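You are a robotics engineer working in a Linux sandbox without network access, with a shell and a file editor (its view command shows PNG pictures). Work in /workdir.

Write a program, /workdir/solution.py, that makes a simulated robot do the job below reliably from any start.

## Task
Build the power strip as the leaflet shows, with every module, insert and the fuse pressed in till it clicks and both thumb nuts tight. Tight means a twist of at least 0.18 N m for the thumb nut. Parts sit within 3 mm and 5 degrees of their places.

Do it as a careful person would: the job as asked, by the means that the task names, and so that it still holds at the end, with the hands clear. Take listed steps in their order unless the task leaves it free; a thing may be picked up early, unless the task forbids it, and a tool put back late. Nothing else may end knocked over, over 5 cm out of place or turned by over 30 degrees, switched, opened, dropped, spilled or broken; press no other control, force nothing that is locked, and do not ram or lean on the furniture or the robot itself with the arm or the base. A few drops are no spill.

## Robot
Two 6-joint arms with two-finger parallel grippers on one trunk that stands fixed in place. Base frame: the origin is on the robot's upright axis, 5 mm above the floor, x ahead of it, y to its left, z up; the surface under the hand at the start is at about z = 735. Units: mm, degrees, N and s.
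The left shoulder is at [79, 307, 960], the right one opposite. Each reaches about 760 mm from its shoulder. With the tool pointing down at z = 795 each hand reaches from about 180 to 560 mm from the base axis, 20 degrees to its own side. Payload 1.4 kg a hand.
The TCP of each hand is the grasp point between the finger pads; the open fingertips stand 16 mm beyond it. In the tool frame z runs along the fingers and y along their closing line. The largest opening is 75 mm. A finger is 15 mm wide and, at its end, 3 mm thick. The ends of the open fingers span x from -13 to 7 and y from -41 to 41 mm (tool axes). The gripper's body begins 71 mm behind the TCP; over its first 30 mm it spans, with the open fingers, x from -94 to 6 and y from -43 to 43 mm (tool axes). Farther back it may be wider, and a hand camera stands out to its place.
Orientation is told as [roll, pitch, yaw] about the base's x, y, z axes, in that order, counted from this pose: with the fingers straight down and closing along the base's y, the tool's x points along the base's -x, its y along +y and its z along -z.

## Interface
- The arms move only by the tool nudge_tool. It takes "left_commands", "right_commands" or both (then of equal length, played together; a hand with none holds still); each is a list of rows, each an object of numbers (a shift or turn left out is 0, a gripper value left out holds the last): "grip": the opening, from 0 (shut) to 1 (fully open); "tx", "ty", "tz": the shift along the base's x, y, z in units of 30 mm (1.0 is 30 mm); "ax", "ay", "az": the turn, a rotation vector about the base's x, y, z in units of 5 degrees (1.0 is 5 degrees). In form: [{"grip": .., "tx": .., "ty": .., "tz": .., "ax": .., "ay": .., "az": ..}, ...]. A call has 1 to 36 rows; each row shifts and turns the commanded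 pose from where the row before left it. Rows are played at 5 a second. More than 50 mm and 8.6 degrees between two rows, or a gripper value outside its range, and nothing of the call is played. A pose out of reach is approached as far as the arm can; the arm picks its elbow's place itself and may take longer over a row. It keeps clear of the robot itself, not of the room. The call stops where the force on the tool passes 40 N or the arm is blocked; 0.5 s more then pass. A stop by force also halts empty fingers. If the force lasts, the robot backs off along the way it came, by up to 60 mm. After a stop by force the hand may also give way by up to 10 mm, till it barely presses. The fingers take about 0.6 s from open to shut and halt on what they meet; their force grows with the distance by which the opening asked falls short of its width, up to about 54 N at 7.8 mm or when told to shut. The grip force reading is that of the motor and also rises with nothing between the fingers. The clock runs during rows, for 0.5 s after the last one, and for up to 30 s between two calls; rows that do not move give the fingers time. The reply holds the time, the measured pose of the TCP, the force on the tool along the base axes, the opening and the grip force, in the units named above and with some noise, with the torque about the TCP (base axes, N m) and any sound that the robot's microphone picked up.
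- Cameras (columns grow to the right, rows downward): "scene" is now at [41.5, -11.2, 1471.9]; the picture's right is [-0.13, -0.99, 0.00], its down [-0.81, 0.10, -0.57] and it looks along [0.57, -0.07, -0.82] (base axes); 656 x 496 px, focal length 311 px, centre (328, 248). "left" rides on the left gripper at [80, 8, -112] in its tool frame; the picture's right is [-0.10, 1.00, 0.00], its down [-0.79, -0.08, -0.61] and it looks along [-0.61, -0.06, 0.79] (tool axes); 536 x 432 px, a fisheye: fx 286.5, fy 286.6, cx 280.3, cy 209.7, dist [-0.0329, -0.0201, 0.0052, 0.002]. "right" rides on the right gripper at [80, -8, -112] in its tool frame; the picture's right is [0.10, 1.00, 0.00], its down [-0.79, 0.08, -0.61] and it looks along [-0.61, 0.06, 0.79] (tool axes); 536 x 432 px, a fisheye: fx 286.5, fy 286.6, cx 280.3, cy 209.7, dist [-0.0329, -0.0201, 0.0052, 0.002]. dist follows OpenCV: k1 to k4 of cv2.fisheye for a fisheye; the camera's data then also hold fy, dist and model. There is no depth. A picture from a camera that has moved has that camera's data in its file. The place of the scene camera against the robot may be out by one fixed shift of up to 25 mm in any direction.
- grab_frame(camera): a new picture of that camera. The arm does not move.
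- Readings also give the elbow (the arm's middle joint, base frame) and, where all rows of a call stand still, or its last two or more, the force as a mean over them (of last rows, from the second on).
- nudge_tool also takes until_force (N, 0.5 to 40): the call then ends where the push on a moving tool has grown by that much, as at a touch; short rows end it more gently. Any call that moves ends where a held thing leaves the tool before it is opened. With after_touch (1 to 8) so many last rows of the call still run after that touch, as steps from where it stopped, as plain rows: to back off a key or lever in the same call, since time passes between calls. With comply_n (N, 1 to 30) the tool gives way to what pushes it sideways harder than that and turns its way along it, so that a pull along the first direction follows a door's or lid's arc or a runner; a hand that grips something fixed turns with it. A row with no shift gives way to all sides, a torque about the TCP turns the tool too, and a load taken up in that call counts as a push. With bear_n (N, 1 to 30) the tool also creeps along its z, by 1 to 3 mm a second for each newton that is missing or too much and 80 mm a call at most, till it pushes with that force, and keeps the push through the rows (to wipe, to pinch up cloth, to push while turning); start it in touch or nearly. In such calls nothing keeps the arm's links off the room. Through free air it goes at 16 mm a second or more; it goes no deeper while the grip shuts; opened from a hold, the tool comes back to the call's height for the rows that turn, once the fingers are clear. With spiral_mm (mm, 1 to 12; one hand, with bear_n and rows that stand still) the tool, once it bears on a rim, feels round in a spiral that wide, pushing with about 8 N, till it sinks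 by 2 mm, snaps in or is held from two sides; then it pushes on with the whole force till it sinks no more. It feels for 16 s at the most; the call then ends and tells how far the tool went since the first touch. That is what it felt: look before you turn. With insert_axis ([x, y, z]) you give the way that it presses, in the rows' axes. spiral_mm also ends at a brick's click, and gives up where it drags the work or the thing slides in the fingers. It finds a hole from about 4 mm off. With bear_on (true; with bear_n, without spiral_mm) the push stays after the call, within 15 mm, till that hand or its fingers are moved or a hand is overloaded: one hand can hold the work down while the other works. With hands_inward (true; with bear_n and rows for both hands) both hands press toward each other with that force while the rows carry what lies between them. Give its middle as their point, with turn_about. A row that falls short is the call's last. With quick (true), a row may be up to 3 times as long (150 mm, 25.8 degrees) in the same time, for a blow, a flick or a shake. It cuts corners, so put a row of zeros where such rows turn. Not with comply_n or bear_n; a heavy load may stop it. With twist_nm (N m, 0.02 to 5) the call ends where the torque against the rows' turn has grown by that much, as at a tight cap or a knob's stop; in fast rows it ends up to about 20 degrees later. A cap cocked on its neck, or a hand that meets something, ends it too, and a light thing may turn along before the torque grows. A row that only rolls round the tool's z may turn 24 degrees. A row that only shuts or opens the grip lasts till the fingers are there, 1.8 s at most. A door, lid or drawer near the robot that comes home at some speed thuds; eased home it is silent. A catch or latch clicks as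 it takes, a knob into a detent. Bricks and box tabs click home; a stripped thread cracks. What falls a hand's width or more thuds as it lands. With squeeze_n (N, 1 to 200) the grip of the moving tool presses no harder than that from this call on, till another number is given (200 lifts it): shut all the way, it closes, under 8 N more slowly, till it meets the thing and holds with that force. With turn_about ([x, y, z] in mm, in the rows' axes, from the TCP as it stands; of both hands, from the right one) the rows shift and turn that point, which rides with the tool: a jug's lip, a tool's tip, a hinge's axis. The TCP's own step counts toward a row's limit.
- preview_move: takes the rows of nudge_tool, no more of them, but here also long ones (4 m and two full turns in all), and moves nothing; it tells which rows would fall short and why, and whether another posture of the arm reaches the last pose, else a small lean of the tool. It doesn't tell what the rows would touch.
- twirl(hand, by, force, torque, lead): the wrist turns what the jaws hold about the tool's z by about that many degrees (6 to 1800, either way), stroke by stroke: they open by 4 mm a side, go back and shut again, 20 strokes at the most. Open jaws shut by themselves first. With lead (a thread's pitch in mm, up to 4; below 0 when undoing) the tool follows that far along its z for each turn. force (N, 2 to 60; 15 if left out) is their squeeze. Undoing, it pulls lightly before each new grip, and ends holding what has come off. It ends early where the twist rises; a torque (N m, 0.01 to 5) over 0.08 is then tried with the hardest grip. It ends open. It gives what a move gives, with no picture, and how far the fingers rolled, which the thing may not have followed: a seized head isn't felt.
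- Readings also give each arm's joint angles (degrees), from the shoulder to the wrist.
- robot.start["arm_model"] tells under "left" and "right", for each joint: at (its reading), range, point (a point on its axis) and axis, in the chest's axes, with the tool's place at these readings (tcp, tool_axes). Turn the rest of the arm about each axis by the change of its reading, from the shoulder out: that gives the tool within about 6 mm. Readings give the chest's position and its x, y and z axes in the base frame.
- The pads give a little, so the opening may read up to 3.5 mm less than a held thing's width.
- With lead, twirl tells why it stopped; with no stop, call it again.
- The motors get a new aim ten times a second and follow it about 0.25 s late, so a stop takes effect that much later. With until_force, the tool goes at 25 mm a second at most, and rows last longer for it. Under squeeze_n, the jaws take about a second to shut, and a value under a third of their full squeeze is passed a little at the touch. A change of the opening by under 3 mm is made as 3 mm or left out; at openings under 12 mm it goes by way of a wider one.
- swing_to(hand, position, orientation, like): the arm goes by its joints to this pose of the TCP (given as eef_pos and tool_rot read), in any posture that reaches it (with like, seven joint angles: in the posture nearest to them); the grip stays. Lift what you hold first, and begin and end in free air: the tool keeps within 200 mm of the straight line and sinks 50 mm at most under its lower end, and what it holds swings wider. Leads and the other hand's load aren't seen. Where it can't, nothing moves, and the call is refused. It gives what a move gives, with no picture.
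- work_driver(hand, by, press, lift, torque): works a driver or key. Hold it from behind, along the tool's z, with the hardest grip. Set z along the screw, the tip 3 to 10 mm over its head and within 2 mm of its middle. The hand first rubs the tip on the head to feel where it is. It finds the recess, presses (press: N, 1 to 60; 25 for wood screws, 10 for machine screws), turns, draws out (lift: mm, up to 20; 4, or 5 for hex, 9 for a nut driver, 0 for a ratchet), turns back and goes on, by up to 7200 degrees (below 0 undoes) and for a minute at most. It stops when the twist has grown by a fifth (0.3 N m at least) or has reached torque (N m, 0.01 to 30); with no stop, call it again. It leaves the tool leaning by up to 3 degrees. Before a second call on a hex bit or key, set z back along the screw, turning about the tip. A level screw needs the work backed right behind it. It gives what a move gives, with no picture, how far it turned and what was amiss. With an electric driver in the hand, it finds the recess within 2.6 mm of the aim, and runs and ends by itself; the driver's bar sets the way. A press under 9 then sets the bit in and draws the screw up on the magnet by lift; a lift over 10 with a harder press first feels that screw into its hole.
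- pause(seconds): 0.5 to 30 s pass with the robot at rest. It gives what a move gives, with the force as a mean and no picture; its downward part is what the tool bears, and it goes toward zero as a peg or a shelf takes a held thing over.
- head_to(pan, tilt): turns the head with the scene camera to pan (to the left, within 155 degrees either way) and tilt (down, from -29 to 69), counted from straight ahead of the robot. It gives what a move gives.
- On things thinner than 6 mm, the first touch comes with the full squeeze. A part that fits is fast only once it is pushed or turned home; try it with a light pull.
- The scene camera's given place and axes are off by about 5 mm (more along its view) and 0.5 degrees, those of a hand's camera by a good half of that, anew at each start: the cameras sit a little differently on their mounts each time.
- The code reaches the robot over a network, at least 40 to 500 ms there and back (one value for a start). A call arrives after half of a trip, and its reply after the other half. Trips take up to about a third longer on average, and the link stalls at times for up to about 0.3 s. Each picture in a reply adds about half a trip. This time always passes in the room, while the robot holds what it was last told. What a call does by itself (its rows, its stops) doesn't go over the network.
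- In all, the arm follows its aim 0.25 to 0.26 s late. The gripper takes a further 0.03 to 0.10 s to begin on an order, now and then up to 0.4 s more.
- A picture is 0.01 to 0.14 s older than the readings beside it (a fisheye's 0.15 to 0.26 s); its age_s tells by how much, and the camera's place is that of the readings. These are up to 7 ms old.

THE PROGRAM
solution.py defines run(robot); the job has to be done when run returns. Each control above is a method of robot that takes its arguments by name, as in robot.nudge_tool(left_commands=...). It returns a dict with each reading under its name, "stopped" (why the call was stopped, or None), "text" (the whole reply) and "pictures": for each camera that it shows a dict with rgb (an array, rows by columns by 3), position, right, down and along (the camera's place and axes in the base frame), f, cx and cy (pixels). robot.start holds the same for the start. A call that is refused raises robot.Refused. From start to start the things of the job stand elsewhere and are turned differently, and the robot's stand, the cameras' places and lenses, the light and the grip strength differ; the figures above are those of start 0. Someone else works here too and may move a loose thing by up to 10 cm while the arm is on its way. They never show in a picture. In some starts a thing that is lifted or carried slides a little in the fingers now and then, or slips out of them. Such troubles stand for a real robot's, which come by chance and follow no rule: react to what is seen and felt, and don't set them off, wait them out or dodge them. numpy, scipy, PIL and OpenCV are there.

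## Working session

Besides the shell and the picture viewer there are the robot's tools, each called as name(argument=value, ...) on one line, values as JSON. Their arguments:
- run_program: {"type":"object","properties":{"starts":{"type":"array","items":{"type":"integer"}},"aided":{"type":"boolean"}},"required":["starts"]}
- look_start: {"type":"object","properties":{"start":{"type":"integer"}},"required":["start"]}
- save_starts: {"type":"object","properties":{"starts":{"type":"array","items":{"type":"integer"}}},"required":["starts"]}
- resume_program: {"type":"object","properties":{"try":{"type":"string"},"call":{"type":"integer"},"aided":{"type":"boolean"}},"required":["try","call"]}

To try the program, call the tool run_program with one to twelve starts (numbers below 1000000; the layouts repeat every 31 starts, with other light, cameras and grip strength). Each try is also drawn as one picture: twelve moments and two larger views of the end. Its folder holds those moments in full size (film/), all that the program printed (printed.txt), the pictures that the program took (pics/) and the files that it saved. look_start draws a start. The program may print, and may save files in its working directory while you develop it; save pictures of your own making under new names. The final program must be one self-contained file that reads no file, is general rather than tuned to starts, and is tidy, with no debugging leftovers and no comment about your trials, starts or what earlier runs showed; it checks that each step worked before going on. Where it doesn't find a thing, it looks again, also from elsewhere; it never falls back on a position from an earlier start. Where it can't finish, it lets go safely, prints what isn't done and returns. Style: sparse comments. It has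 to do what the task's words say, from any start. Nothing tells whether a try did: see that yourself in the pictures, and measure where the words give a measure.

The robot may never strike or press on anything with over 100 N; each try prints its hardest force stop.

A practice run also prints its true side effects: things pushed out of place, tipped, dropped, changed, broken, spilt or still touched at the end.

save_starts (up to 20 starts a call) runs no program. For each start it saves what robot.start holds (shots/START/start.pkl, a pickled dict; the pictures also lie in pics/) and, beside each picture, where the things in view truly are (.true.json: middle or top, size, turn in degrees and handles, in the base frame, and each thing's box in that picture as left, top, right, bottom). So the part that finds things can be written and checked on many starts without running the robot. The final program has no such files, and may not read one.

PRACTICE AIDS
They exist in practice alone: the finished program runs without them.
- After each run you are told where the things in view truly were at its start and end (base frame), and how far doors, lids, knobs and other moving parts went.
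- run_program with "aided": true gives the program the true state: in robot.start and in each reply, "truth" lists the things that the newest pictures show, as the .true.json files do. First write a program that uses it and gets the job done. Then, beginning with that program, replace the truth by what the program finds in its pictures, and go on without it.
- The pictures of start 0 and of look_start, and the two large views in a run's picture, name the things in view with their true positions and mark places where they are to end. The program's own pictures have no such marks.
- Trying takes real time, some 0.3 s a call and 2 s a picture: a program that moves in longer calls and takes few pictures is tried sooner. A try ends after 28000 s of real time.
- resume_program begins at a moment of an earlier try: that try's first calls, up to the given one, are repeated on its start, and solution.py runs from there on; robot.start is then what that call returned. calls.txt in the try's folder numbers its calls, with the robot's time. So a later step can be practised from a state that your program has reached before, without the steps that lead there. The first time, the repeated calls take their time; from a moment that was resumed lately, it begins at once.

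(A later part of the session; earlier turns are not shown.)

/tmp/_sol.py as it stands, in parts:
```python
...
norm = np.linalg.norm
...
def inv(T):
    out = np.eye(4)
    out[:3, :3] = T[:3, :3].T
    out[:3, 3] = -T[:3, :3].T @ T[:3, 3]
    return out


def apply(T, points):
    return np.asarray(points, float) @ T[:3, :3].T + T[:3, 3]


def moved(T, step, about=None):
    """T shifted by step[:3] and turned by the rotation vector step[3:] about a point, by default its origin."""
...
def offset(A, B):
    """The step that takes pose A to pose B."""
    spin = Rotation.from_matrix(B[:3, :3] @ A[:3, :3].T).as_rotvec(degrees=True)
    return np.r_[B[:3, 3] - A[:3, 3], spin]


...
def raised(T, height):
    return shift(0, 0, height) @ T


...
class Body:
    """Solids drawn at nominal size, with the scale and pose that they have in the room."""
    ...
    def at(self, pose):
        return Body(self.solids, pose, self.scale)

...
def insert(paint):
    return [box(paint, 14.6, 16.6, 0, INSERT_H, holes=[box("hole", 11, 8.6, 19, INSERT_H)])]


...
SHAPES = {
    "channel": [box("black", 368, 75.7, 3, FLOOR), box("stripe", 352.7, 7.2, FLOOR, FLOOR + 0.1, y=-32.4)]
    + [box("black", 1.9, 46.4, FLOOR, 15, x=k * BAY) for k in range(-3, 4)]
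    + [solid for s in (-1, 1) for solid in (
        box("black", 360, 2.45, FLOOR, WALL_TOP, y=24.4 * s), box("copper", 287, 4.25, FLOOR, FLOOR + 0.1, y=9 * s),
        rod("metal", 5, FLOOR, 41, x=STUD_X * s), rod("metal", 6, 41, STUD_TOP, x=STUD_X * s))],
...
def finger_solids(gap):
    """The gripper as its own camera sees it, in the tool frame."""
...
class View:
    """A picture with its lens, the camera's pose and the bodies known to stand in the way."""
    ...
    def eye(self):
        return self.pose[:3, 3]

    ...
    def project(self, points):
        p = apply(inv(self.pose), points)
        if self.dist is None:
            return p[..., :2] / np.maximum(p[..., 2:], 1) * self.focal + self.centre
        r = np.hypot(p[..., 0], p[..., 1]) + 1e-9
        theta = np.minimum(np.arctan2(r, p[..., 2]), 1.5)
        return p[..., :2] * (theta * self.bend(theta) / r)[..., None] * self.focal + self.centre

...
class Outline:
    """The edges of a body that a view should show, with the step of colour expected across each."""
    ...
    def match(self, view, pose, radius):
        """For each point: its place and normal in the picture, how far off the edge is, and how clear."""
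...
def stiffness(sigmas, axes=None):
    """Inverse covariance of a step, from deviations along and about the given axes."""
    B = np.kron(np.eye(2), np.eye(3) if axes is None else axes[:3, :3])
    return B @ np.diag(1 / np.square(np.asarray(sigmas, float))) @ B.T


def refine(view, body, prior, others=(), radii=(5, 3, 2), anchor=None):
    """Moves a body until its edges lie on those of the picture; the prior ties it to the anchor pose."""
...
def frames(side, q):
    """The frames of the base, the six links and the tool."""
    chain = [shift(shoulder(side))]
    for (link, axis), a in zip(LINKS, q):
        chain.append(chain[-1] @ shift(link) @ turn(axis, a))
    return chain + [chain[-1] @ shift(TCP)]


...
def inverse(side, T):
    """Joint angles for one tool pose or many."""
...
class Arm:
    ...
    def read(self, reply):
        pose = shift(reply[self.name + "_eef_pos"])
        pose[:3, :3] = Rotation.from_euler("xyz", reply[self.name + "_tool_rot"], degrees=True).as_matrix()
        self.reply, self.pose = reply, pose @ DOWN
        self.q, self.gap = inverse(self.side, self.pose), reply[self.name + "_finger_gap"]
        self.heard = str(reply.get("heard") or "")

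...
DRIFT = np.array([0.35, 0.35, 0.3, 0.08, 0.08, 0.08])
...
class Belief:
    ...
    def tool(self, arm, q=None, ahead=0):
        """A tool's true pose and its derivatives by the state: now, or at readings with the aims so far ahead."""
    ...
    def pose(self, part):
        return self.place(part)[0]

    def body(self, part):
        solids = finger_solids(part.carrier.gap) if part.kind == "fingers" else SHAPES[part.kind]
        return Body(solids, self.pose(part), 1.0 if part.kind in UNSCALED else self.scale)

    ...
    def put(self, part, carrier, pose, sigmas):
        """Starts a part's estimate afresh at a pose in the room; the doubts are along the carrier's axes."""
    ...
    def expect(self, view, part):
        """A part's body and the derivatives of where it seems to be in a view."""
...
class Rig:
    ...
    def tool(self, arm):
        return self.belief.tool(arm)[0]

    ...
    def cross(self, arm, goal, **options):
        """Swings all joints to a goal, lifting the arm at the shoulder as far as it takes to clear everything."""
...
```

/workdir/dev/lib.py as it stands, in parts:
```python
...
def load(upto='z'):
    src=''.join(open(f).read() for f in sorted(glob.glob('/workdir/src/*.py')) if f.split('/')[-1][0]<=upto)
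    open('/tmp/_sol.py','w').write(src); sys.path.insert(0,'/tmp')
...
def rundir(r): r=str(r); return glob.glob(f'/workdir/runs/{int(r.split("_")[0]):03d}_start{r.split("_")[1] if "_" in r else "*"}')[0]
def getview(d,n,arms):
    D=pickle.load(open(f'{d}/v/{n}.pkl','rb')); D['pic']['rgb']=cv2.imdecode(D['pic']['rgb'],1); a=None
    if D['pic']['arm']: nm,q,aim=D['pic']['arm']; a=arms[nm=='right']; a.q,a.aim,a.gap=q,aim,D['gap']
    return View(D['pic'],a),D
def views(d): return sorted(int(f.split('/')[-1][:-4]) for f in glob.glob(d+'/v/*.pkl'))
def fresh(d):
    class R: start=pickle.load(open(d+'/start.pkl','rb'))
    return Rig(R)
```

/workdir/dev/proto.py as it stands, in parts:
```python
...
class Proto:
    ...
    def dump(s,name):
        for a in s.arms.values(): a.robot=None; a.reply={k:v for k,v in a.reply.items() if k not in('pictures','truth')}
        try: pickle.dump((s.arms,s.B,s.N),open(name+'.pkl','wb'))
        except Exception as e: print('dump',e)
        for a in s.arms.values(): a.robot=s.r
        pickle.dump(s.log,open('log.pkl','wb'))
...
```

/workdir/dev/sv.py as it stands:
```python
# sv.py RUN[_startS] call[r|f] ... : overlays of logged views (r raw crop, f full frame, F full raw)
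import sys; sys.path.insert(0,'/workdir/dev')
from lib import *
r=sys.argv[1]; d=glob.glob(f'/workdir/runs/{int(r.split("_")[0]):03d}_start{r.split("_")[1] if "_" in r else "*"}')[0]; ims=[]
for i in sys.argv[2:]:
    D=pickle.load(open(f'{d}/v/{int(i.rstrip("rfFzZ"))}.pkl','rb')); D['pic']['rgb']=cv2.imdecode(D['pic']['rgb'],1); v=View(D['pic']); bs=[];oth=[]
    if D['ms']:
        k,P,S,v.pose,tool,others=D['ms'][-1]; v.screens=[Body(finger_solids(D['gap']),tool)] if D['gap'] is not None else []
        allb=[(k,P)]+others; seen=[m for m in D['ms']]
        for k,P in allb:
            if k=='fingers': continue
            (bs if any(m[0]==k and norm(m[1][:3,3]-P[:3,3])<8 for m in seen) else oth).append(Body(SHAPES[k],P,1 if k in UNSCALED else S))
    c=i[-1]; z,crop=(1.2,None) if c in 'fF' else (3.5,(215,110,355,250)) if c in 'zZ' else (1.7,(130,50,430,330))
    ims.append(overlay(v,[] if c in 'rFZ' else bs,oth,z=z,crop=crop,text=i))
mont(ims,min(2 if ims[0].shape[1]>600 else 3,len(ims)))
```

```bash
cd /workdir && export OMP_NUM_THREADS=1 && cat > /tmp/t.py <<'E'
import sys; sys.path.insert(0,'/workdir/dev')
from lib import *
M=pickle.load(open(rundir(21)+'/moves.pkl','rb'))
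for m in M[:26]: print(m[0],m[1],m[2],m[4].round(0),(m[4]-m[3]).round(0),(m[5]-m[4]),m[6])
E
python3 /tmp/t.py
```

```text
1 1 cross [43.  8. 97. 76.  0.  3.] [ 21.   1.  -7.   7.   1. -19.] [ 0.36  0.46 -0.79  0.42  0.33 -0.26] [-1.4, -1.1, -0.4]
2 -1 cross [-43.   7.  97.  76.   1.  -3.] [-56. -11.   7.   5.   1. -16.] [-0.4  -0.39  0.2   0.42 -0.09 -0.48] [0.8, -0.2, 0.2]
5 1 cross [-61.  42.  62.  70. -20. 105.] [-104.   34.  -36.   -5.  -20.  102.] [-0.28  0.61 -0.19 -0.36 -0.5   0.65] [-1.0, 1.9, -0.6]
8 1 cross [-27.  57.  40.  79.  20. -46.] [  34.   15.  -22.    8.   40. -151.] [ 0.14  0.25 -0.13  0.25  0.49 -0.38] [1.5, -1.2, 0.1]
10 1 cross [-33.  54.  46.  72.  18.  -4.] [-6. -3.  6. -7. -3. 43.] [-0.22 -0.69 -0.23  0.27 -0.4   0.65] [3.4, -1.3, 0.9]
12 1 cross [-17.  44.  71.  68.  18. -93.] [ 16. -10.  24.  -4.   1. -89.] [ 0.31 -1.07  0.45 -0.04  0.31 -0.33] [2.8, -1.5, -0.1]
15 1 cross [-47.  56.  47.  83. -12.  72.] [-31.  12. -24.  15. -30. 165.] [-0.22  0.52 -0.22  0.07 -0.46  0.23] [-2.6, 2.6, -0.3]
17 1 cross [-50.  54.  57.  68. -22.  10.] [ -2.  -2.  10. -15. -10. -62.] [-0.33 -0.81  0.12  0.01 -0.67 -0.51] [2.5, -1.2, 0.3]
19 1 cross [-30.  62.  41.  79.  -2. -61.] [ 20.   8. -16.  12.  20. -71.] [ 0.19  1.37 -1.69  1.04  0.32 -0.57] [-2.0, 1.0, -0.2]
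21 1 cross [43.  7. 97. 75.  0.  3.] [ 73. -55.  56.  -4.   2.  64.] [ 0.22 -0.61  0.38  0.13  0.47  0.2 ] [2.5, 1.8, 0.8]
22 -1 cross [ 12.  39.  68.  71. -23.  29.] [ 55.  32. -29.  -5. -23.  32.] [ 0.31  0.57 -0.3   0.29 -0.48  0.44] [-1.6, 0.3, 0.7]
24 -1 cross [32. 50. 45. 81. -1. 18.] [ 19.  11. -23.  10.  21. -12.] [ 0.27  0.96 -0.74  1.66  0.26 -0.32] [-1.3, -1.0, -0.1]
26 -1 cross [  59.   17.  117.   32.   27. -107.] [  27.  -33.   72.  -49.   29. -125.] [ 0.27 -0.72  0.28 -0.31  0.7  -0.29] [0.4, 1.3, -0.9]
28 -1 cross [ 43.  38.  80.  66.  17. -59.] [-16.  21. -37.  34. -11.  48.] [-0.42  0.7  -0.38  0.21 -0.58  0.41] [-1.4, -0.8, -0.9]
30 -1 cross [ 30.  47.  62.  73.   4. -28.] [-13.   9. -18.   7. -13.  31.] [-0.23  0.64 -0.47  0.26 -0.35  0.46] [-2.3, -1.4, 0.2]
32 -1 cross [  1.  43.  78.  63. -19.  60.] [-29.  -4.  16. -11. -22.  88.] [-0.44 -0.91  0.21 -0.45 -0.77  0.48] [2.7, 0.4, -0.3]
34 -1 cross [ -2.  19. 121.  30. -21. 104.] [ -3. -25.  43. -33.  -2.  43.] [-0.22 -0.92  0.73 -0.91 -0.44  0.77] [2.6, 1.6, 0.1]
36 -1 cross [-43.   7.  97.  76.  -0.  -3.] [ -41.  -12.  -24.   46.   21. -107.] [-0.34 -0.67 -0.44  0.31  0.51 -0.42] [-0.4, 1.2, -1.2]
37 1 cross [-35.  59.  48.  77. -12.  84.] [-78.  52. -49.   2. -12.  80.] [-0.09  0.38  0.18 -0.52 -0.42  0.37] [-2.8, 2.0, 0.1]
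39 1 cross [-25.  47.  83.  42. -31. 110.] [ 10. -12.  35. -35. -19.  27.] [ 0.19  0.55 -0.06 -0.76 -0.47  0.6 ] [-2.1, 0.5, 0.1]
41 1 cross [43.  7. 97. 76.  0.  3.] [  68.  -40.   14.   34.   31. -107.] [ 0.17 -0.77  0.32  0.25  0.31 -0.45] [2.3, 1.2, 0.3]
42 -1 cross [  5.  23. 115.  57.  -3.   6.] [ 48.  16.  18. -19.  -3.   9.] [ 0.3   0.59  0.39 -0.24 -0.26  0.18] [-0.2, -0.9, 1.2]
44 -1 cross [-30.  22. 114.  31.  10.  61.] [-35.  -1.  -1. -25.  13.  56.] [-0.39  0.59  0.16 -0.36  0.44  0.65] [-0.6, 1.0, 1.3]
46 -1 glide [-30.  28. 117.  23.   9.  62.] [-0.  5.  3. -8. -1.  1.] [-0.16  0.71  0.17 -0.13  0.05  0.54] [-1.2, -0.3, 0.8]
47 -1 glide [-30.  29. 118.  22.  10.  63.] [ 0.  1.  0. -1.  1.  0.] [ 0.22  0.63  0.43 -0.56  0.35  0.4 ] [-2.3, 0.5, 1.0]
48 -1 settle [-30.  29. 118.  22.  10.  62.] [-0.  0.  0. -0. -0. -0.] [ 0.34  0.57  0.41 -0.11  0.53  0.47] [-0.7, -0.4, 1.0]
```

```bash
cd /workdir && export OMP_NUM_THREADS=1 && python3 dev/sv.py 21 13f 25f 31f 35f && cat dev/ekf1.py | head -5; cat dev/cal1.py | head -40
```

```text
import sys; sys.path.insert(0,'/workdir/dev')
from lib import *
s=int(sys.argv[1]); L,M=pickle.load(open(f'/workdir/runs/008_start{s}/log.pkl','rb')); st=pickle.load(open(f'/workdir/runs/008_start{s}/start.pkl','rb'))
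class R: start=st
arms={h:Arm(R,h) for h in('left','right')}; B=Belief(st,list(arms.values()))
import sys; sys.path.insert(0,'/workdir/dev')
from lib import *
import kin
def frames(h,q):
    F=[shift(60,300*kin.SIDE[h],960)]
    for d,ax,a in(((0,0,0),2,q[0]),((20,0,0),1,q[1]),((0,0,264),1,q[2]),((-60,0,245),1,q[3]),((0,0,74),0,q[4]),((0,0,0),2,q[5])): F.append(F[-1]@shift(d)@turn(ax,a))
    return F,F[-1]@shift(44,0,166.4)
def basis(h,q):
    F,T=frames(h,q); C=[]
    for f in F:
        for k in range(3): C.append(np.r_[f[:3,k],0,0,0]*4)
        for k in range(3): C.append(np.r_[np.radians(np.cross(f[:3,k],T[:3,3]-f[:3,3])),f[:3,k]]*1.5)
    return np.array(C).T
if __name__=='__main__':
  s=int(sys.argv[1]); L,M=pickle.load(open(f'/workdir/runs/008_start{s}/log.pkl','rb')); st=pickle.load(open(f'/workdir/runs/008_start{s}/start.pkl','rb'))
  c=[t for t in st['truth'] if t['name']=='module channel'][0]; S=c['size'][0]/368; TC=shift(*c['centre'][:2],c['foot_top_z'][0])@turn(2,c['yaw'])
  dq={(m[0],m[3]['t']):m[2]-m[1] for m in M if m[1] is not None and m[2] is not None}
  out=[]
  for h in('left','right'):
    E=[e for e in L if e[1]==h]
    mounts=[inv(toolpose(l,h))@View.given_pose(r['pictures'][h]) for _,_,r,l in E]; m=moved(mounts[0],np.mean([offset(mounts[0],x) for x in mounts],0)); D=[]
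    for _,_,r,l in E[:8]:
        v=View(r['pictures'][h],m); b=Body(finger_solids(75),np.eye(4)); D.append(refine(v,b.at(sweep(v,b,8)[0]),stiffness([4,4,4,.01,.01,.01])).pose[:3,3])
    print(np.median(D,0),np.std(D,0)); m=shift(-np.median(D,0))@m
    H=np.eye(42);g=np.zeros(42)
    for ps in range(2):
      for _,_,r,l in (E[:15] if ps==0 else E):
        q=kin.qread(h,l[h+'_joint angles']); P=frames(h,q)[1]; B=basis(h,q); Pt=moved(P,B@np.linalg.solve(H,g))
        v=View(r['pictures'][h],Pt@m,[Body(finger_solids(75),Pt)]); b=Body(SHAPES['channel'],TC,S)
        T1,sc=sweep(v,b,35,heights=(-10,0,10),turns=(-2,0,2),grain=3); f=refine(v,b.at(T1),stiffness([15,15,15,4,4,4]),radii=(6,4,3,2))
        if f.share<.8 or f.count<150: continue
        Tt=TC@inv(f.pose)@Pt; e=offset(P,Tt); W=stiffness([2,2,2,.5,.5,.5])
        H+=B.T@W@B; g+=B.T@W@e
        if ps: out.append(dict(h=h,q=q,e=e,dq=dq.get((h,l['t'])),f=f,P=P,Tt=Tt,pic=r['pictures'][h],m=m,S=S,TC=TC))
  print(len(out),np.round([o['f'].share for o in out],2)[::4])
  pickle.dump(out,open(f'/workdir/dev/cal{s}.pkl','wb'))
```

View /tmp/a.png

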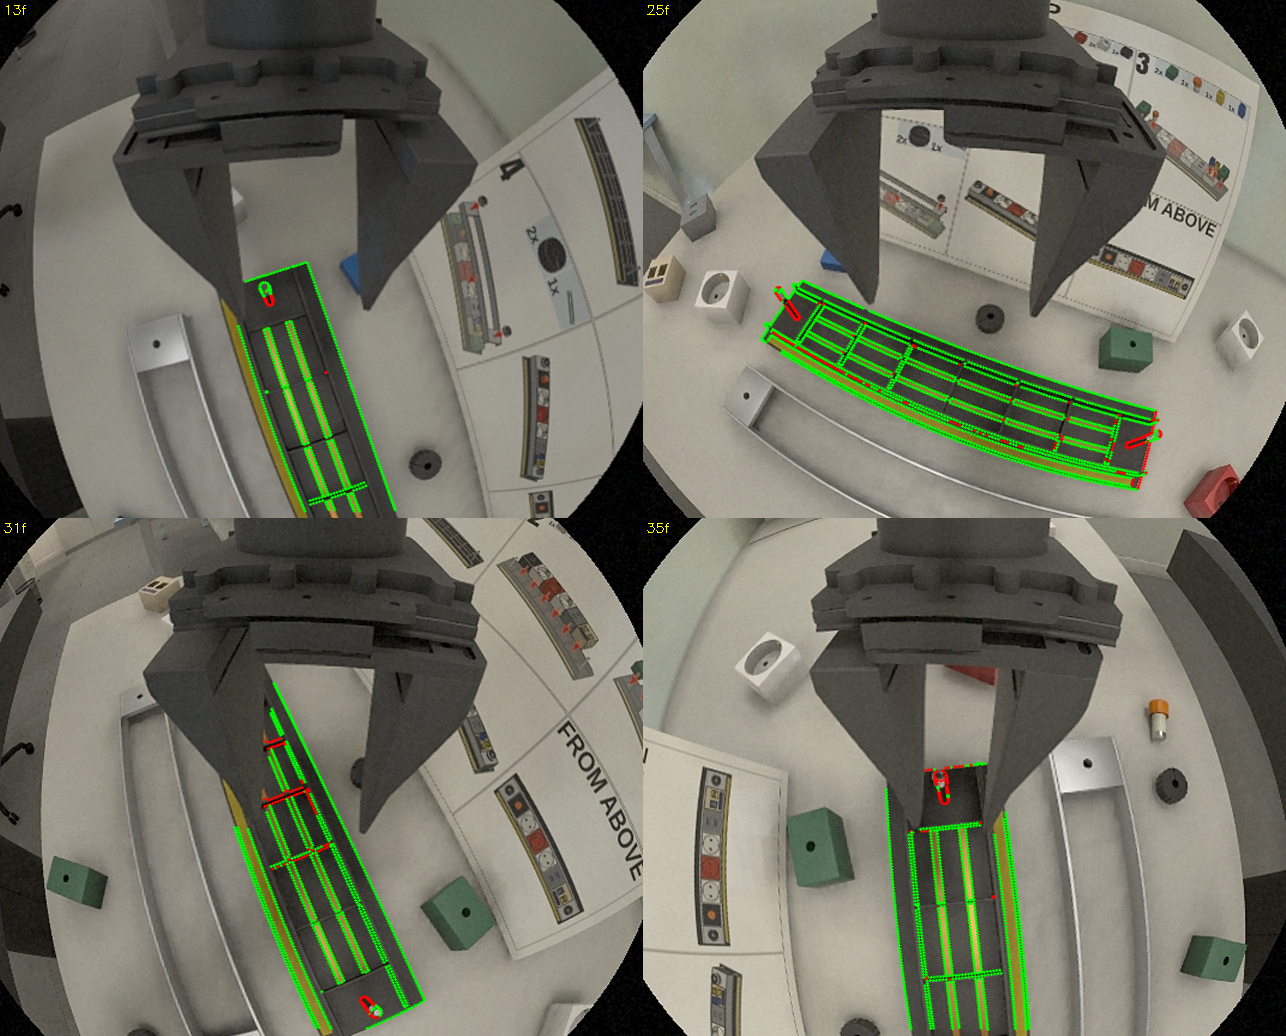

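```bash
cd /workdir && export OMP_NUM_THREADS=1 && cat > dev/batch.py <<'E'
import sys; sys.path.insert(0,'/workdir/dev')
from lib import *
d=rundir(sys.argv[1]); job=fresh(d); B=job.belief; ns=[n for n in views(d) if n<=int(sys.argv[2])]; S=1.079
for n in ns:
    v,D=getview(d,n,job.arms)
    if not v.arm: continue
    k,P,_,v.pose,tool,_=[m for m in D['ms'] if m[0]=='channel'][-1]; v.screens=[Body(finger_solids(D['gap']),tool)]
    b=Body(SHAPES['channel'],P,S); f=refine(v,b,stiffness([50,50,50,10,10,10]),radii=(7,5,4,3,3,2,2,2))
    o=Outline(v,b.at(f.pose)); uv,ac,gap,cl=o.match(v,f.pose,2); ok=(cl>.5)&(o.weight>.9)
    # lens
    world=apply(f.pose,o.points); here=v.project(world)
    pull=np.stack([((v.project(world+.1*e)-here)*ac).sum(1)*10 for e in np.eye(3)],1)
    J=np.c_[pull,np.radians(np.cross(world-f.pose[:3,3],pull)),((here-v.centre)*ac).sum(1)/100,ac]
    w=cl*o.weight/(1+(gap/.5)**2)**2; x=np.linalg.solve(J.T@(J*w[:,None])+np.diag([1e-4]*6+[.01]*3),J.T@(w*gap))
    print(n,v.arm.name,'%.2f'%f.share,int(f.count),'rms %.2f'%np.sqrt(np.average(gap**2,weights=w)),offset(P,f.pose),'lens',x[6:],'sig',np.sqrt(np.diag(np.linalg.inv(f.info))))
E
python3 dev/batch.py 21 43
```

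```text
6 left 0.92 799 rms 0.11 [ 0.92 -1.02 -6.22  0.61 -0.05  0.04] lens [-0.6   1.06 -0.62] sig [0.41 1.18 1.61 0.96 2.2  0.18]
9 left 0.95 1207 rms 0.12 [ 0.62 -2.01 -3.38  0.32 -0.19 -0.11] lens [-0.17  1.22 -0.22] sig [0.49 0.9  1.5  0.71 1.86 0.21]
11 left 0.93 1567 rms 0.13 [ 2.02 -2.5  -6.66 -0.13  0.62  0.02] lens [-0.36  1.7  -1.09] sig [0.57 0.87 1.48 0.63 1.59 0.22]
13 left 0.95 511 rms 0.12 [-0.07 -2.09 -6.17  0.08  0.36  0.03] lens [-0.77  2.04  2.11] sig [0.36 0.68 2.68 1.49 1.31 0.23]
16 left 0.93 716 rms 0.15 [-0.68 -2.03 -4.65 -0.19  0.61 -0.11] lens [-0.92  3.48  1.  ] sig [0.4  0.79 2.72 1.35 1.71 0.21]
18 left 0.94 951 rms 0.15 [-0.36 -0.87 -0.5   0.02  0.27 -0.23] lens [-1.14 -0.04 -3.49] sig [1.43 0.78 2.78 1.1  1.44 0.54]
20 left 0.96 1598 rms 0.14 [ 0.08 -0.84 -0.65  0.68  0.27  0.13] lens [-0.88  0.49 -2.07] sig [0.51 0.79 1.5  0.8  1.45 0.24]
23 right 0.94 1067 rms 0.11 [ 0.3   0.61 -1.93  0.24 -1.8   0.05] lens [-0.1   0.32 -0.24] sig [0.52 0.98 1.54 0.72 2.11 0.21]
25 right 0.93 1357 rms 0.12 [ 0.38  0.67 -1.42  0.12 -0.32  0.03] lens [-0.56  0.65 -1.11] sig [0.6  1.26 1.65 0.86 1.69 0.25]
27 right 0.95 1483 rms 0.13 [-0.33 -1.23  1.36  0.89  0.39  0.15] lens [-0.7   0.25 -0.92] sig [0.43 1.   1.38 0.75 1.81 0.18]
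29 right 0.94 692 rms 0.12 [-0.09 -2.44  0.48  0.61  0.15 -0.  ] lens [-0.44  0.02  2.01] sig [0.36 0.8  2.72 1.34 1.9  0.19]
31 right 0.93 833 rms 0.12 [ 0.43  0.06 -3.11 -0.7   0.9  -0.07] lens [0.67 2.05 3.52] sig [0.5  0.84 2.33 1.22 2.32 0.22]
33 right 0.94 881 rms 0.11 [ 0.07  4.21 -0.24  0.39  1.13 -0.04] lens [-0.4  -0.28 -0.29] sig [0.35 0.65 2.12 1.13 1.89 0.19]
35 right 0.95 752 rms 0.13 [-0.01  0.97 -0.36  0.97  1.56 -0.01] lens [-1.57  0.36  0.31] sig [0.37 0.59 2.67 1.37 1.2  0.22]
38 left 0.89 768 rms 0.13 [ 0.5  -0.76  0.3  -0.04 -0.09  0.26] lens [0.28 0.66 0.52] sig [0.8  0.53 1.73 0.96 1.91 0.38]
40 left 1.00 12 rms 0.10 [ 0.64 -0.38 -0.1   0.27 -0.19  0.23] lens [-0.05  0.02 -0.07] sig [1675751.57 1300803.11 4963354.    180318.9   165720.33   53776.81]
43 right 0.92 707 rms 0.13 [ 0.25 -4.03 -1.58 -0.1   0.7  -0.23] lens [-0.35  1.47  0.86] sig [2.79 1.38 4.1  1.22 1.51 0.74]
```

```bash
cd /workdir && export OMP_NUM_THREADS=1 && cat > dev/batch.py <<'E'
import sys; sys.path.insert(0,'/workdir/dev')
from lib import *
d=rundir(sys.argv[1]); job=fresh(d); B=job.belief; ns=[n for n in views(d) if n<=int(sys.argv[2])]; S=1.079; obs=[]
for n in ns:
    v,D=getview(d,n,job.arms)
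    if not v.arm: P=D['ms'][0][1]; B.put(job.channel,None,raised(P,B.table-P[2,3]),[10,10,.02,.02,.02,1]); continue
    k,P,_,v.pose,tool,_=[m for m in D['ms'] if m[0]=='channel'][-1]; v.screens=[Body(finger_solids(D['gap']),tool)]
    b=Body(SHAPES['channel'],P,S); f=refine(v,b,stiffness([50,50,50,10,10,10]),radii=(7,5,4,3,3,2,2,2))
    if f.count>100: obs.append((n,v,v.arm.q,v.arm.aim,inv(v.pose)@f.pose,f.info*10,v.pose))
B.x[B.slots['scale']]=S; B.P[1,1]=1e-10; x0=B.x.copy(); Pi=np.linalg.inv(B.P); ch=job.channel; tot=np.zeros(6)
for it in range(8):
    A=Pi.copy(); dx=x0-B.x; dx[ch.slots]=-tot; g=Pi@dx; R=[]
    for n,v,q,aim,rel,info,vp in obs:
        v.arm.q,v.arm.aim=q,aim; body,H=B.expect(v,ch); r=offset(body.pose,v.pose@rel)
        Hd=H[:,B.slots[v.arm]['drift']].copy(); H[:,B.slots[v.arm]['drift']]=0
        W=np.linalg.inv(np.linalg.inv(info)+Hd@np.diag(DRIFT**2)@Hd.T); A+=H.T@W@H; g+=H.T@W@r
        R.append((n,r@W@r,np.diag(DRIFT**2)@Hd.T@W@r,r))
    B.x+=np.linalg.solve(A,g); tot+=B.x[ch.slots]; ch.local=moved(ch.local,B.x[ch.slots]); B.x[ch.slots]=0
for r in R: print(r[0],'%.1f'%r[1],r[2],r[3])
for a in job.arms: print(B.x[B.slots[a]['links']].reshape(7,6)); print(*[B.x[B.slots[a][k]] for k in('flex','play','mount')])
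print(B.table,B.pose(ch)[:3,3])
E
python3 dev/batch.py 21 43; grep -o '"name": "module channel"[^}]*' shots/2/pics/000_scene.true.json | head -2; python3 - <<'E'
import json
for t in json.load(open('/workdir/shots/2/pics/000_scene.true.json')):
    if 'channel' in t['name']: print(t)
E
```

```text
6 2.6 [-0.14 -0.25  0.1  -0.04  0.02 -0.04] [ 0.23  0.78 -0.36 -0.19  0.    0.03]
9 14.8 [ 0.93  0.29 -0.01  0.03 -0.15  0.07] [-1.64 -0.64  0.41  0.23  0.1  -0.04]
11 6.1 [-0.56  0.24 -0.03  0.02  0.07 -0.06] [ 0.81 -0.44  0.06  0.17  0.25  0.12]
13 31.5 [-0.54 -1.17  0.09 -0.17  0.08 -0.17] [ 1.37  2.03 -0.14 -0.35 -0.07  0.26]
16 2.3 [-0.23  0.07  0.06  0.03  0.03  0.04] [ 0.27 -0.09  0.55 -0.43 -0.28 -0.04]
18 4.3 [-0.38  0.09  0.17 -0.01  0.01  0.05] [ 0.69 -0.13 -1.01  0.1  -0.06 -0.03]
20 19.6 [ 0.9   0.63 -0.32  0.08 -0.09  0.08] [-1.45 -1.03  1.12 -0.01  0.22 -0.1 ]
23 31.3 [ 1.43  0.45  0.17  0.09 -0.23  0.03] [-2.32 -1.01  0.07 -0.1   0.45 -0.06]
25 76.1 [-1.99 -0.76  0.18 -0.1   0.3  -0.19] [ 3.39  2.04 -1.6  -0.17 -0.1   0.17]
27 4.3 [ 0.56 -0.18 -0.02 -0.03 -0.06  0.03] [-0.76  0.31  0.08  0.03 -0.03 -0.05]
29 12.6 [ 0.77  0.56 -0.21  0.09 -0.09  0.02] [-0.99 -0.99  0.86  0.1  -0.14 -0.02]
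31 5.2 [-0.58  0.29  0.08  0.04  0.06 -0.02] [ 0.73 -0.47 -0.47 -0.18  0.18 -0.  ]
33 7.4 [ 0.43 -0.41 -0.33 -0.07 -0.05  0.02] [-0.43  0.63  0.97  0.02 -0.23 -0.02]
35 8.5 [-0.77 -0.07 -0.03 -0.02  0.04 -0.03] [0.69 0.12 0.73 0.41 0.42 0.07]
38 2.7 [-0.01  0.1  -0.02  0.04  0.01  0.03] [ 0.15 -0.21  0.5  -0.26 -0.67 -0.  ]
43 3.4 [ 0.17  0.13  0.11 -0.02 -0.03  0.1 ] [ 0.15 -0.43 -0.14  0.01  0.   -0.16]
[[-13.04   0.81  11.43  -0.27  -0.81   0.23]
 [ -0.    -0.02   0.     0.    -0.     0.01]
 [ -0.01  -0.02   0.1   -0.01  -0.01  -0.05]
 [  0.08  -0.02  -0.06   0.01   0.16   0.03]
 [  0.    -0.02  -0.04   0.    -3.36  -0.01]
 [  0.    -0.     0.01   2.4    0.     0.  ]
 [ -0.01  -0.     0.01  -0.    -0.     1.73]]
[0.04 0.06 0.02 0.47 0.71 0.58] [-0.    0.09  0.1   0.11  0.1   0.05] [-3.54 -1.97  1.34 -0.1  -0.06  0.13]
[[ 16.38   0.22 -12.2   -0.22  -1.    -0.25]
 [ -0.    -0.    -0.    -0.    -0.    -0.01]
 [  0.02  -0.    -0.19  -0.    -0.22   0.01]
 [ -0.32  -0.     0.08   0.02  -0.86  -0.  ]
 [  0.    -0.    -0.19   0.     6.94   0.02]
 [  0.     0.01  -0.04   1.08  -0.    -0.  ]
 [  0.     0.    -0.04  -0.     0.    -1.35]]
[ 0.05  0.07 -0.06  0.37  0.61  0.8 ] [0.18 0.08 0.06 0.04 0.1  0.09] [ 1.56  0.87 -5.65 -0.15 -0.04 -0.09]
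741.0186457938438 [432.49 -71.25 741.02]
"name": "module channel", "centre": [435.0, -65.0, 763.0], "size": [397.0, 82.0, 59.0], "yaw": -92.0, "tilt": 0, "foot_top_z": [733.0, 793.0], "box": [262, 213, 407, 245]Traceback (most recent call last):
  File "<stdin>", line 3, in <module>
TypeError: string indices must be integers, not 'str'
```

```bash
cd /workdir && export OMP_NUM_THREADS=1 && cat > /tmp/t.py <<'E'
import sys; sys.path.insert(0,'/workdir/dev')
from lib import *
d=rundir(21); job=fresh(d); B=job.belief
for n in views(d):
    v,D=getview(d,n,job.arms)
    if v.arm: a=v.arm; print(n,inverse(a.side,v.given@inv(B.mounts[a]))-a.q,a.aim-a.q,D['pic'].get('age_s'))
E
python3 /tmp/t.py; python3 -c "
import pickle;D=pickle.load(open('/workdir/runs/021_start2/v/25.pkl','rb'));print({k:v for k,v in D['pic'].items() if k!='rgb'})"
```

```text
6 [ 0.01 -0.01 -0.03 -0.02  0.01  0.05] [-0.28  0.61 -0.19 -0.36 -0.5   0.65] 0.21
9 [-0.   -0.05  0.05  0.08 -0.04  0.05] [ 0.14  0.25 -0.13  0.25  0.49 -0.38] 0.214
11 [ 0.02  0.07 -0.15  0.16 -0.01  0.03] [-0.22 -0.69 -0.23  0.27 -0.4   0.65] 0.222
13 [ 0.    0.06 -0.17  0.2  -0.01  0.06] [ 0.31 -1.07  0.45 -0.04  0.31 -0.33] 0.223
16 [-0.02  0.17 -0.42  0.27 -0.06 -0.07] [-0.22  0.52 -0.22  0.07 -0.46  0.23] 0.234
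18 [ 0.   -0.02  0.06 -0.   -0.05  0.01] [-0.33 -0.81  0.12  0.01 -0.67 -0.51] 0.22
20 [ 0.    0.12 -0.31  0.27  0.02  0.  ] [ 0.19  1.37 -1.69  1.04  0.32 -0.57] 0.229
23 [ 0.03 -0.07  0.05 -0.04  0.03 -0.04] [ 0.31  0.57 -0.3   0.29 -0.48  0.44] 0.227
25 [ 0.06 -0.07  0.09 -0.08  0.06  0.05] [ 0.27  0.96 -0.74  1.66  0.26 -0.32] 0.204
27 [-0.07 -0.08  0.04 -0.07 -0.1  -0.13] [ 0.27 -0.72  0.28 -0.31  0.7  -0.29] 0.215
29 [-0.01 -0.17  0.31 -0.25  0.03 -0.06] [-0.42  0.7  -0.38  0.21 -0.58  0.41] 0.204
31 [ 0.03 -0.1   0.12 -0.09  0.08 -0.02] [-0.23  0.64 -0.47  0.26 -0.35  0.46] 0.211
33 [ 0.05  0.07 -0.13  0.07 -0.02  0.  ] [-0.44 -0.91  0.21 -0.45 -0.77  0.48] 0.224
35 [ 0.08  0.09 -0.04 -0.04 -0.01  0.07] [-0.22 -0.92  0.73 -0.91 -0.44  0.77] 0.214
38 [-0.01  0.03 -0.06  0.03 -0.1  -0.02] [-0.09  0.38  0.18 -0.52 -0.42  0.37] 0.222
40 [-0.02  0.04 -0.   -0.1  -0.09 -0.03] [ 0.19  0.55 -0.06 -0.76 -0.47  0.6 ] 0.213
43 [ 0.05 -0.07  0.15 -0.08  0.01 -0.02] [ 0.3   0.59  0.39 -0.24 -0.26  0.18] 0.215
45 [ 0.09  0.04 -0.14  0.24  0.06  0.1 ] [-0.39  0.59  0.16 -0.36  0.44  0.65] 0.217
51 [ 0.01  0.1  -0.13  0.11  0.05  0.04] [-0.01 -1.13 -0.57  0.35  0.08 -0.03] 0.207
53 [ 0.02 -0.11  0.24 -0.24  0.11 -0.04] [ 0.34  1.13 -1.02  0.39 -0.42 -0.46] 0.229
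55 [ 0.02 -0.18  0.38 -0.27  0.02 -0.05] [ 0.19  0.66  0.53 -0.63 -0.31 -0.43] 0.222
87 [-0.02 -0.33  0.65 -0.48 -0.01  0.01] [-0.05  6.12  3.62  2.33  0.88  0.06] 0.205
92 [ 0.01 -0.2   0.41 -0.34 -0.01  0.03] [-0.09 -1.69  0.41 -0.35 -0.15 -0.15] 0.204
95 [ 0.01 -0.04  0.02  0.02 -0.13 -0.01] [-0.24  0.39  0.59 -0.49  0.24  0.19] 0.213
103 [ 0.    0.07 -0.1   0.1  -0.1   0.03] [ 0.04 -1.42 -0.29  0.15 -0.08  0.25] 0.238
105 [ 0.02  0.07 -0.18  0.15  0.    0.02] [-0.33  0.7  -0.86  0.45  0.03  0.32] 0.219
107 [ 0.02 -0.03  0.04  0.04 -0.04  0.03] [ 0.15  0.14  1.22 -0.91 -0.64 -0.43] 0.228
{'position': array([ 350. ,  -82.4, 1031.8]), 'right': array([-0.3384,  0.9403,  0.0381]), 'down': array([0.7121, 0.2293, 0.6636]), 'along': array([ 0.6152,  0.2517, -0.7472]), 'f': 286.5, 'cx': 280.3, 'cy': 209.7, 'fy': 286.6, 'dist': array([-0.0329, -0.0201,  0.0052,  0.002 ]), 'model': 'fisheye', 'age_s': 0.204, 'arm': ('right', array([31.79095342, 50.15195562, 44.61786217, 81.04169261, -1.28890941,
       17.65950981]), array([32.05992511, 51.10976542, 43.87497579, 82.69927131, -1.03043996,
       17.34112743]))}
```

```bash
cd /workdir && export OMP_NUM_THREADS=1 && cat > dev/batch.py <<'E'
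import sys,os; sys.path.insert(0,'/workdir/dev')
from lib import *
d=rundir(21); job=fresh(d); B=job.belief; ns=[n for n in views(d) if n<=43]; S=1.079; obs=[]
v,D=getview(d,4,job.arms); P=D['ms'][0][1]; B.put(job.channel,None,raised(P,B.table-P[2,3]),[10,10,.02,.02,.02,1])
if not os.path.exists('/tmp/obs.pkl'):
  for n in ns[1:]:
    v,D=getview(d,n,job.arms)
    k,P,_,v.pose,tool,_=[m for m in D['ms'] if m[0]=='channel'][-1]; v.screens=[Body(finger_solids(D['gap']),tool)]
    b=Body(SHAPES['channel'],P,S); f=refine(v,b,stiffness([50,50,50,10,10,10]),radii=(7,5,4,3,3,2,2,2))
    if f.count>100: obs.append((n,v.arm.name,v.arm.q,v.arm.aim,inv(v.pose)@f.pose,f.info*10))
  L,M=pickle.load(open(f'/workdir/runs/008_start2/log.pkl','rb')); aim={(m[0],m[3]['t']):m[1] for m in M}
  C=pickle.load(open('dev/cal2.pkl','rb'))
  for i,o in enumerate(C):
    l=[l for _,h,r,l in L if h==o['h'] and norm(r['pictures'][h]['position']-o['pic']['position'])<1e-6][0]; a=job.arms[o['h']=='right']; a.read(l)
    v=View(o['pic'],a); v.pose=o['Tt']@o['m']; v.screens=[Body(finger_solids(75),o['Tt'])]
    f=refine(v,Body(SHAPES['channel'],o['TC'],S),stiffness([50,50,50,10,10,10]),radii=(9,7,5,4,3,3,2,2,2))
    if f.share>.85: obs.append((100+i,a.name,a.q,aim[(o['h'],l['t'])],inv(v.pose)@f.pose,f.info*10))
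  pickle.dump(obs,open('/tmp/obs.pkl','wb'))
obs=pickle.load(open('/tmp/obs.pkl','rb')); v,_=getview(d,6,job.arms)
B.x[B.slots['scale']]=S; B.P[1,1]=1e-10; x0=B.x.copy(); Pi=np.linalg.inv(B.P); ch=job.channel; tot=np.zeros(6)
for it in range(6):
    A=Pi.copy(); dx=x0-B.x; dx[ch.slots]=-tot; g=Pi@dx; R=[]
    for n,nm,q,aim,rel,info in obs:
        v.arm=job.arms[nm=='right']; v.arm.q,v.arm.aim=q,aim; body,H=B.expect(v,ch); r=offset(body.pose,v.pose@rel)
        Hd=H[:,B.slots[v.arm]['drift']].copy(); H[:,B.slots[v.arm]['drift']]=0
        W=np.linalg.inv(np.linalg.inv(info)+Hd@np.diag(DRIFT**2)@Hd.T)
        if n>=100: A+=H.T@W@H; g+=H.T@W@r
        R.append((n,nm[0],r@W@r,q.round(0),r))
    B.x+=np.linalg.solve(A,g); tot+=B.x[ch.slots]; ch.local=moved(ch.local,B.x[ch.slots]); B.x[ch.slots]=0
for r in R:
    if r[0]<100 or r[2]>6: print(r[0],r[1],'%.1f'%r[2],r[3],r[4])
Q=np.array([r[3] for r in R if r[0]>=100]); print(len(Q),Q.min(0),Q.max(0),np.mean([r[2] for r in R if r[0]>=100]))
for a in job.arms: print(B.x[B.slots[a]['links']].reshape(7,6)); print(*[B.x[B.slots[a][k]] for k in('flex','play','mount')])
print(B.table,B.pose(ch)[:3,3])
E
python3 dev/batch.py
```

```text
6 l 2.3 [-61.  42.  62.  70. -20. 105.] [ 0.17  0.62 -0.31 -0.17  0.    0.07]
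9 l 110.4 [-27.  57.  40.  79.  20. -46.] [-4.05 -2.62  0.79  0.15 -0.06 -0.3 ]
11 l 2.7 [-33.  54.  46.  72.  18.  -4.] [ 0.47 -0.05  0.47  0.02  0.18  0.07]
13 l 2.7 [-17.  44.  71.  68.  18. -93.] [ 0.59 -0.28  0.18 -0.18 -0.35 -0.01]
16 l 3.1 [-47.  56.  47.  83. -12.  72.] [ 0.38  0.6   0.71 -0.31 -0.21 -0.02]
18 l 2.3 [-50.  54.  57.  68. -22.  10.] [ 0.58 -0.28 -0.17 -0.13 -0.15 -0.05]
20 l 155.0 [-30.  62.  41.  79.  -2. -61.] [-4.21 -3.07  1.04  0.03  0.04 -0.4 ]
23 r 2.5 [ 12.  39.  68.  71. -23.  29.] [-0.37  0.41 -0.46 -0.05  0.24  0.02]
25 r 294.9 [32. 50. 45. 81. -1. 18.] [ 7.3   2.51 -1.9  -0.07 -0.23  0.36]
27 r 3.5 [  59.   17.  117.   32.   27. -107.] [ 0.1   0.72  0.45  0.09 -0.15  0.07]
29 r 1.3 [ 43.  38.  80.  66.  17. -59.] [-0.17 -0.37  0.29  0.21 -0.26  0.04]
31 r 47.7 [ 30.  47.  62.  73.   4. -28.] [ 2.63  0.69 -0.97 -0.09  0.03  0.05]
33 r 5.4 [  1.  43.  78.  63. -19.  60.] [-0.6  -0.26  0.65  0.01 -0.61  0.  ]
35 r 2.2 [ -2.  19. 121.  30. -21. 104.] [-0.14 -0.18  1.03  0.31  0.05  0.07]
38 l 8.2 [-35.  59.  48.  77. -12.  84.] [ 0.96 -0.48  0.94 -0.14 -0.69 -0.04]
43 r 4.0 [  5.  23. 115.  57.  -3.   6.] [ 0.56 -0.75  0.35  0.01 -0.38 -0.04]
101 l 6.0 [-49.  49.  54.  62. -28. -56.] [ 0.59  0.52 -0.33  0.05  0.03  0.18]
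106 l 38.5 [-46.  58.  36.  84. -31. -73.] [-2.21 -2.03  0.74 -0.08 -0.11 -0.33]
126 l 6.4 [-19.  52.  59.  83.   0. -45.] [-0.61  0.61 -0.25  0.16  0.27  0.11]
168 r 11.2 [17. 43. 67. 71. -5.  4.] [ 0.9   0.83 -0.13  0.06  0.07  0.11]
169 r 44.6 [18. 44. 64. 73. -4.  6.] [ 2.29  1.31 -0.61 -0.03 -0.03  0.12]
170 r 6.5 [ 27.  13. 111.  47.   6. -86.] [0.19 0.08 0.7  0.05 0.85 0.04]
171 r 6.5 [26. 26. 98. 59.  6.  5.] [-0.64 -0.72 -0.7   0.02 -0.1   0.1 ]
179 r 8.6 [ 31.  42.  72.  74. -13. -68.] [-0.49  0.18  0.24 -0.28 -0.84 -0.04]
89 [ -52.  -12.   36.   11.  -38. -114.] [ 50.  58. 131.  85.  36. 105.] 3.3179015984024534
[[-13.33   1.28   5.13   0.03  -0.68   0.02]
 [ -0.01   0.     0.    -0.    -0.     0.  ]
 [  0.01   0.    -0.01  -0.01  -0.04  -0.04]
 [ -0.08   0.    -0.11   0.01  -0.34   0.02]
 [ -0.01   0.    -0.07   0.    -2.95   0.01]
 [ -0.01   0.05   0.     2.4    0.     0.  ]
 [ -0.    -0.     0.     0.    -0.     1.45]]
[0.03 0.04 0.03 0.2  0.43 0.52] [0.18 0.09 0.08 0.09 0.14 0.04] [-2.66 -1.2   0.1   0.09 -0.12  0.1 ]
[[16.95 -0.3  -5.16 -0.35 -0.8  -0.1 ]
 [-0.01  0.02 -0.    0.   -0.   -0.  ]
 [ 0.    0.02 -0.46  0.01 -0.44  0.04]
 [-0.21  0.02 -0.16 -0.01 -0.71  0.02]
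 [ 0.03  0.02 -0.07 -0.    6.23 -0.  ]
 [ 0.03  0.02  0.01  1.17  0.   -0.  ]
 [-0.   -0.    0.01 -0.   -0.   -1.52]]
[0.05 0.06 0.02 0.35 0.46 0.44] [0.16 0.06 0.06 0.11 0.08 0.02] [-1.62 -0.    1.71 -0.19 -0.01 -0.07]
738.0614680742758 [432.45 -70.82 738.06]
```

```bash
cd /workdir && export OMP_NUM_THREADS=1 && cat >> dev/batch.py <<'E'
print()
out=[]
for (n,nm,q,aim,rel,info),r in zip(obs,R):
    a=job.arms[nm=='right']; a.q,a.aim=q,aim; e=offset(frames(a.side,q)[-1],B.tool(a)[0]); e[:3]+=[2.5,5.8,-5]
    out.append((nm[0],round(norm(e[:3]),1),n,round(r[2],1),e.round(1),r[4][:3].round(1),frames(a.side,q)[-1][:3,3].round(0),q.round(0)))
out.sort(key=lambda o:o[:2])
for s in 'lr':
    for o in [o for o in out if o[0]==s][-14:]: print(*o)
E
python3 dev/batch.py | tail -28
```

```text
l 8.6 134 1.0 [-1.7 -1.9  8.2 -2.3 -2.8 -2.2] [-0.3  0.1 -0.1] [416. 128. 848.] [-24.  16. 121.  14.  15.  47.]
l 8.7 111 4.7 [-5.9 -4.   4.9 -2.5 -1.1 -2.3] [ 1.1  0.5 -0.5] [413.  55. 920.] [-38.  19.  99.  38. -22. -58.]
l 8.8 106 38.5 [-7.  -5.3 -0.7 -3.2 -0.1 -1.4] [-2.2 -2.   0.7] [435. -13. 906.] [-46.  58.  36.  84. -31. -73.]
l 9.0 118 1.7 [-6.5 -6.3 -0.1 -3.3 -0.3 -1.7] [-0.4 -0.2 -0.1] [395.  -0. 910.] [-51.  37.  75.  61. -11.  70.]
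l 9.1 102 2.4 [-4.5 -7.   3.7 -3.5 -1.9 -1.7] [0.1 0.8 1. ] [390.  23. 927.] [-37.  32.  74.  69.  22.  88.]
l 9.1 129 2.7 [-7.5 -5.2  0.6 -2.7 -0.1 -1.8] [ 0.5 -0.1 -0.2] [391.  35. 939.] [-48.  26.  84.  56. -36. -55.]
l 9.2 116 3.0 [-2.9 -1.9  8.5 -2.  -3.1 -2.6] [-0.5 -0.3 -0.4] [385. 130. 860.] [-20.  10. 127.  11.  19.   8.]
l 9.3 100 3.8 [-7.1 -5.4 -2.5 -3.4  0.1 -0.7] [-0.3  0.6  0.3] [393.  -3. 860.] [-48.  57.  49.  85. -30. -91.]
l 9.3 107 0.3 [-4.8 -7.2  3.5 -3.3 -1.6 -1.9] [-0.   0.2  0. ] [358.  77. 930.] [-39.  16.  97.  58.   9.  80.]
l 9.3 113 1.3 [-6.5 -5.8  3.  -3.  -1.  -2.3] [ 0.2 -0.1  0.3] [435. -15. 870.] [-41.  47.  62.  55. -10. -30.]
l 9.3 119 2.0 [-6.6 -6.5  0.3 -3.3 -0.3 -1.7] [0.4 0.5 0.2] [399.  -4. 904.] [-51.  37.  75.  59. -11.  71.]
l 9.5 141 0.9 [-5.9 -7.1 -2.  -3.8 -0.6 -1.1] [-0.3  0.4  0.3] [309.   8. 904.] [-52.  36.  74.  75.   7.  61.]
l 9.8 133 1.5 [-2.4 -3.5  8.8 -2.3 -2.8 -2.5] [-0.5 -0.1  0.3] [412. 131. 868.] [-24.  12. 122.  16.  15.  47.]
l 11.3 6 2.3 [-9.5 -6.1 -1.1 -3.   0.5 -1.5] [ 0.2  0.6 -0.3] [380. -75. 945.] [-61.  42.  62.  70. -20. 105.]
r 13.4 25 294.9 [  2.  -13.   -3.   -4.4   3.6   1.2] [ 7.3  2.5 -1.9] [431. -50. 926.] [32. 50. 45. 81. -1. 18.]
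r 13.5 182 1.5 [ 2.5 -9.8 -8.9 -4.4  2.9  1.2] [ 0.1 -0.2  0.4] [311. -85. 909.] [ 31.   9. 112.  50. -32. -72.]
r 13.7 167 0.4 [  4.6 -12.7  -2.7  -4.7   3.3   1.3] [ 0.  -0.3  0.3] [ 374. -112.  911.] [ 36.  25.  89.  66.  -2. -70.]
r 13.7 181 3.2 [  2.1 -13.3  -2.5  -4.6   4.1   1.2] [-0.2  0.5  0.1] [447. -72. 862.] [34. 47. 65. 68. 23. 70.]
r 14.4 177 1.8 [  6.8 -12.6   1.5  -4.6   3.1   1.4] [-0.5 -0.5  0.1] [359. -98. 908.] [ 40.  35.  77.  76.   1. -47.]
r 14.6 189 1.4 [  7.5 -12.6  -0.3  -5.1   3.    1.4] [-0.1 -0.3 -0.6] [ 348. -110.  919.] [ 43.  26.  89.  71.   7. -62.]
r 15.0 188 2.1 [  7.7 -12.9  -0.2  -5.    2.9   1.3] [-0.2 -0.6 -0.6] [ 352. -107.  912.] [ 43.  26.  90.  68.   7. -61.]
r 15.3 145 0.7 [  4.  -14.4  -3.5  -5.2   3.6   1. ] [-0.  -0.2 -0.4] [407. -87. 884.] [ 37.  32.  86.  51.  12. -10.]
r 15.7 183 1.0 [  3.8 -12.4  -8.9  -4.7   3.    1. ] [0.2 0.1 0.2] [ 312. -118.  888.] [ 34.   4. 122.  42. -17. -68.]
r 16.0 184 2.2 [  4.3 -12.5  -9.   -4.7   2.9   0.9] [-0.   0.1 -0.1] [ 313. -112.  883.] [ 35.   4. 123.  38. -17. -67.]
r 17.9 150 1.3 [ 10.9 -14.2  -0.7  -5.2   2.2   1.4] [ 0.2 -0.   0.7] [304. -66. 875.] [ 50.  29.  93.  68.  -1. -77.]
r 18.3 159 3.4 [  3.5 -12.3 -13.2  -5.1   3.6   0.6] [ 0.1  0.4 -0.2] [ 372. -118.  871.] [ 32.   7. 125.  17.   1. -11.]
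r 18.4 158 3.6 [  3.4 -12.7 -12.9  -5.1   3.7   0.5] [-0.  -0.4  0. ] [ 388. -111.  858.] [ 32.  13. 122.  15.   1. -12.]
r 21.2 27 3.5 [ 13.2 -13.  -10.3  -6.7   1.7   0.8] [0.1 0.7 0.4] [350. -34. 892.] [  59.   17.  117.   32.   27. -107.]
```

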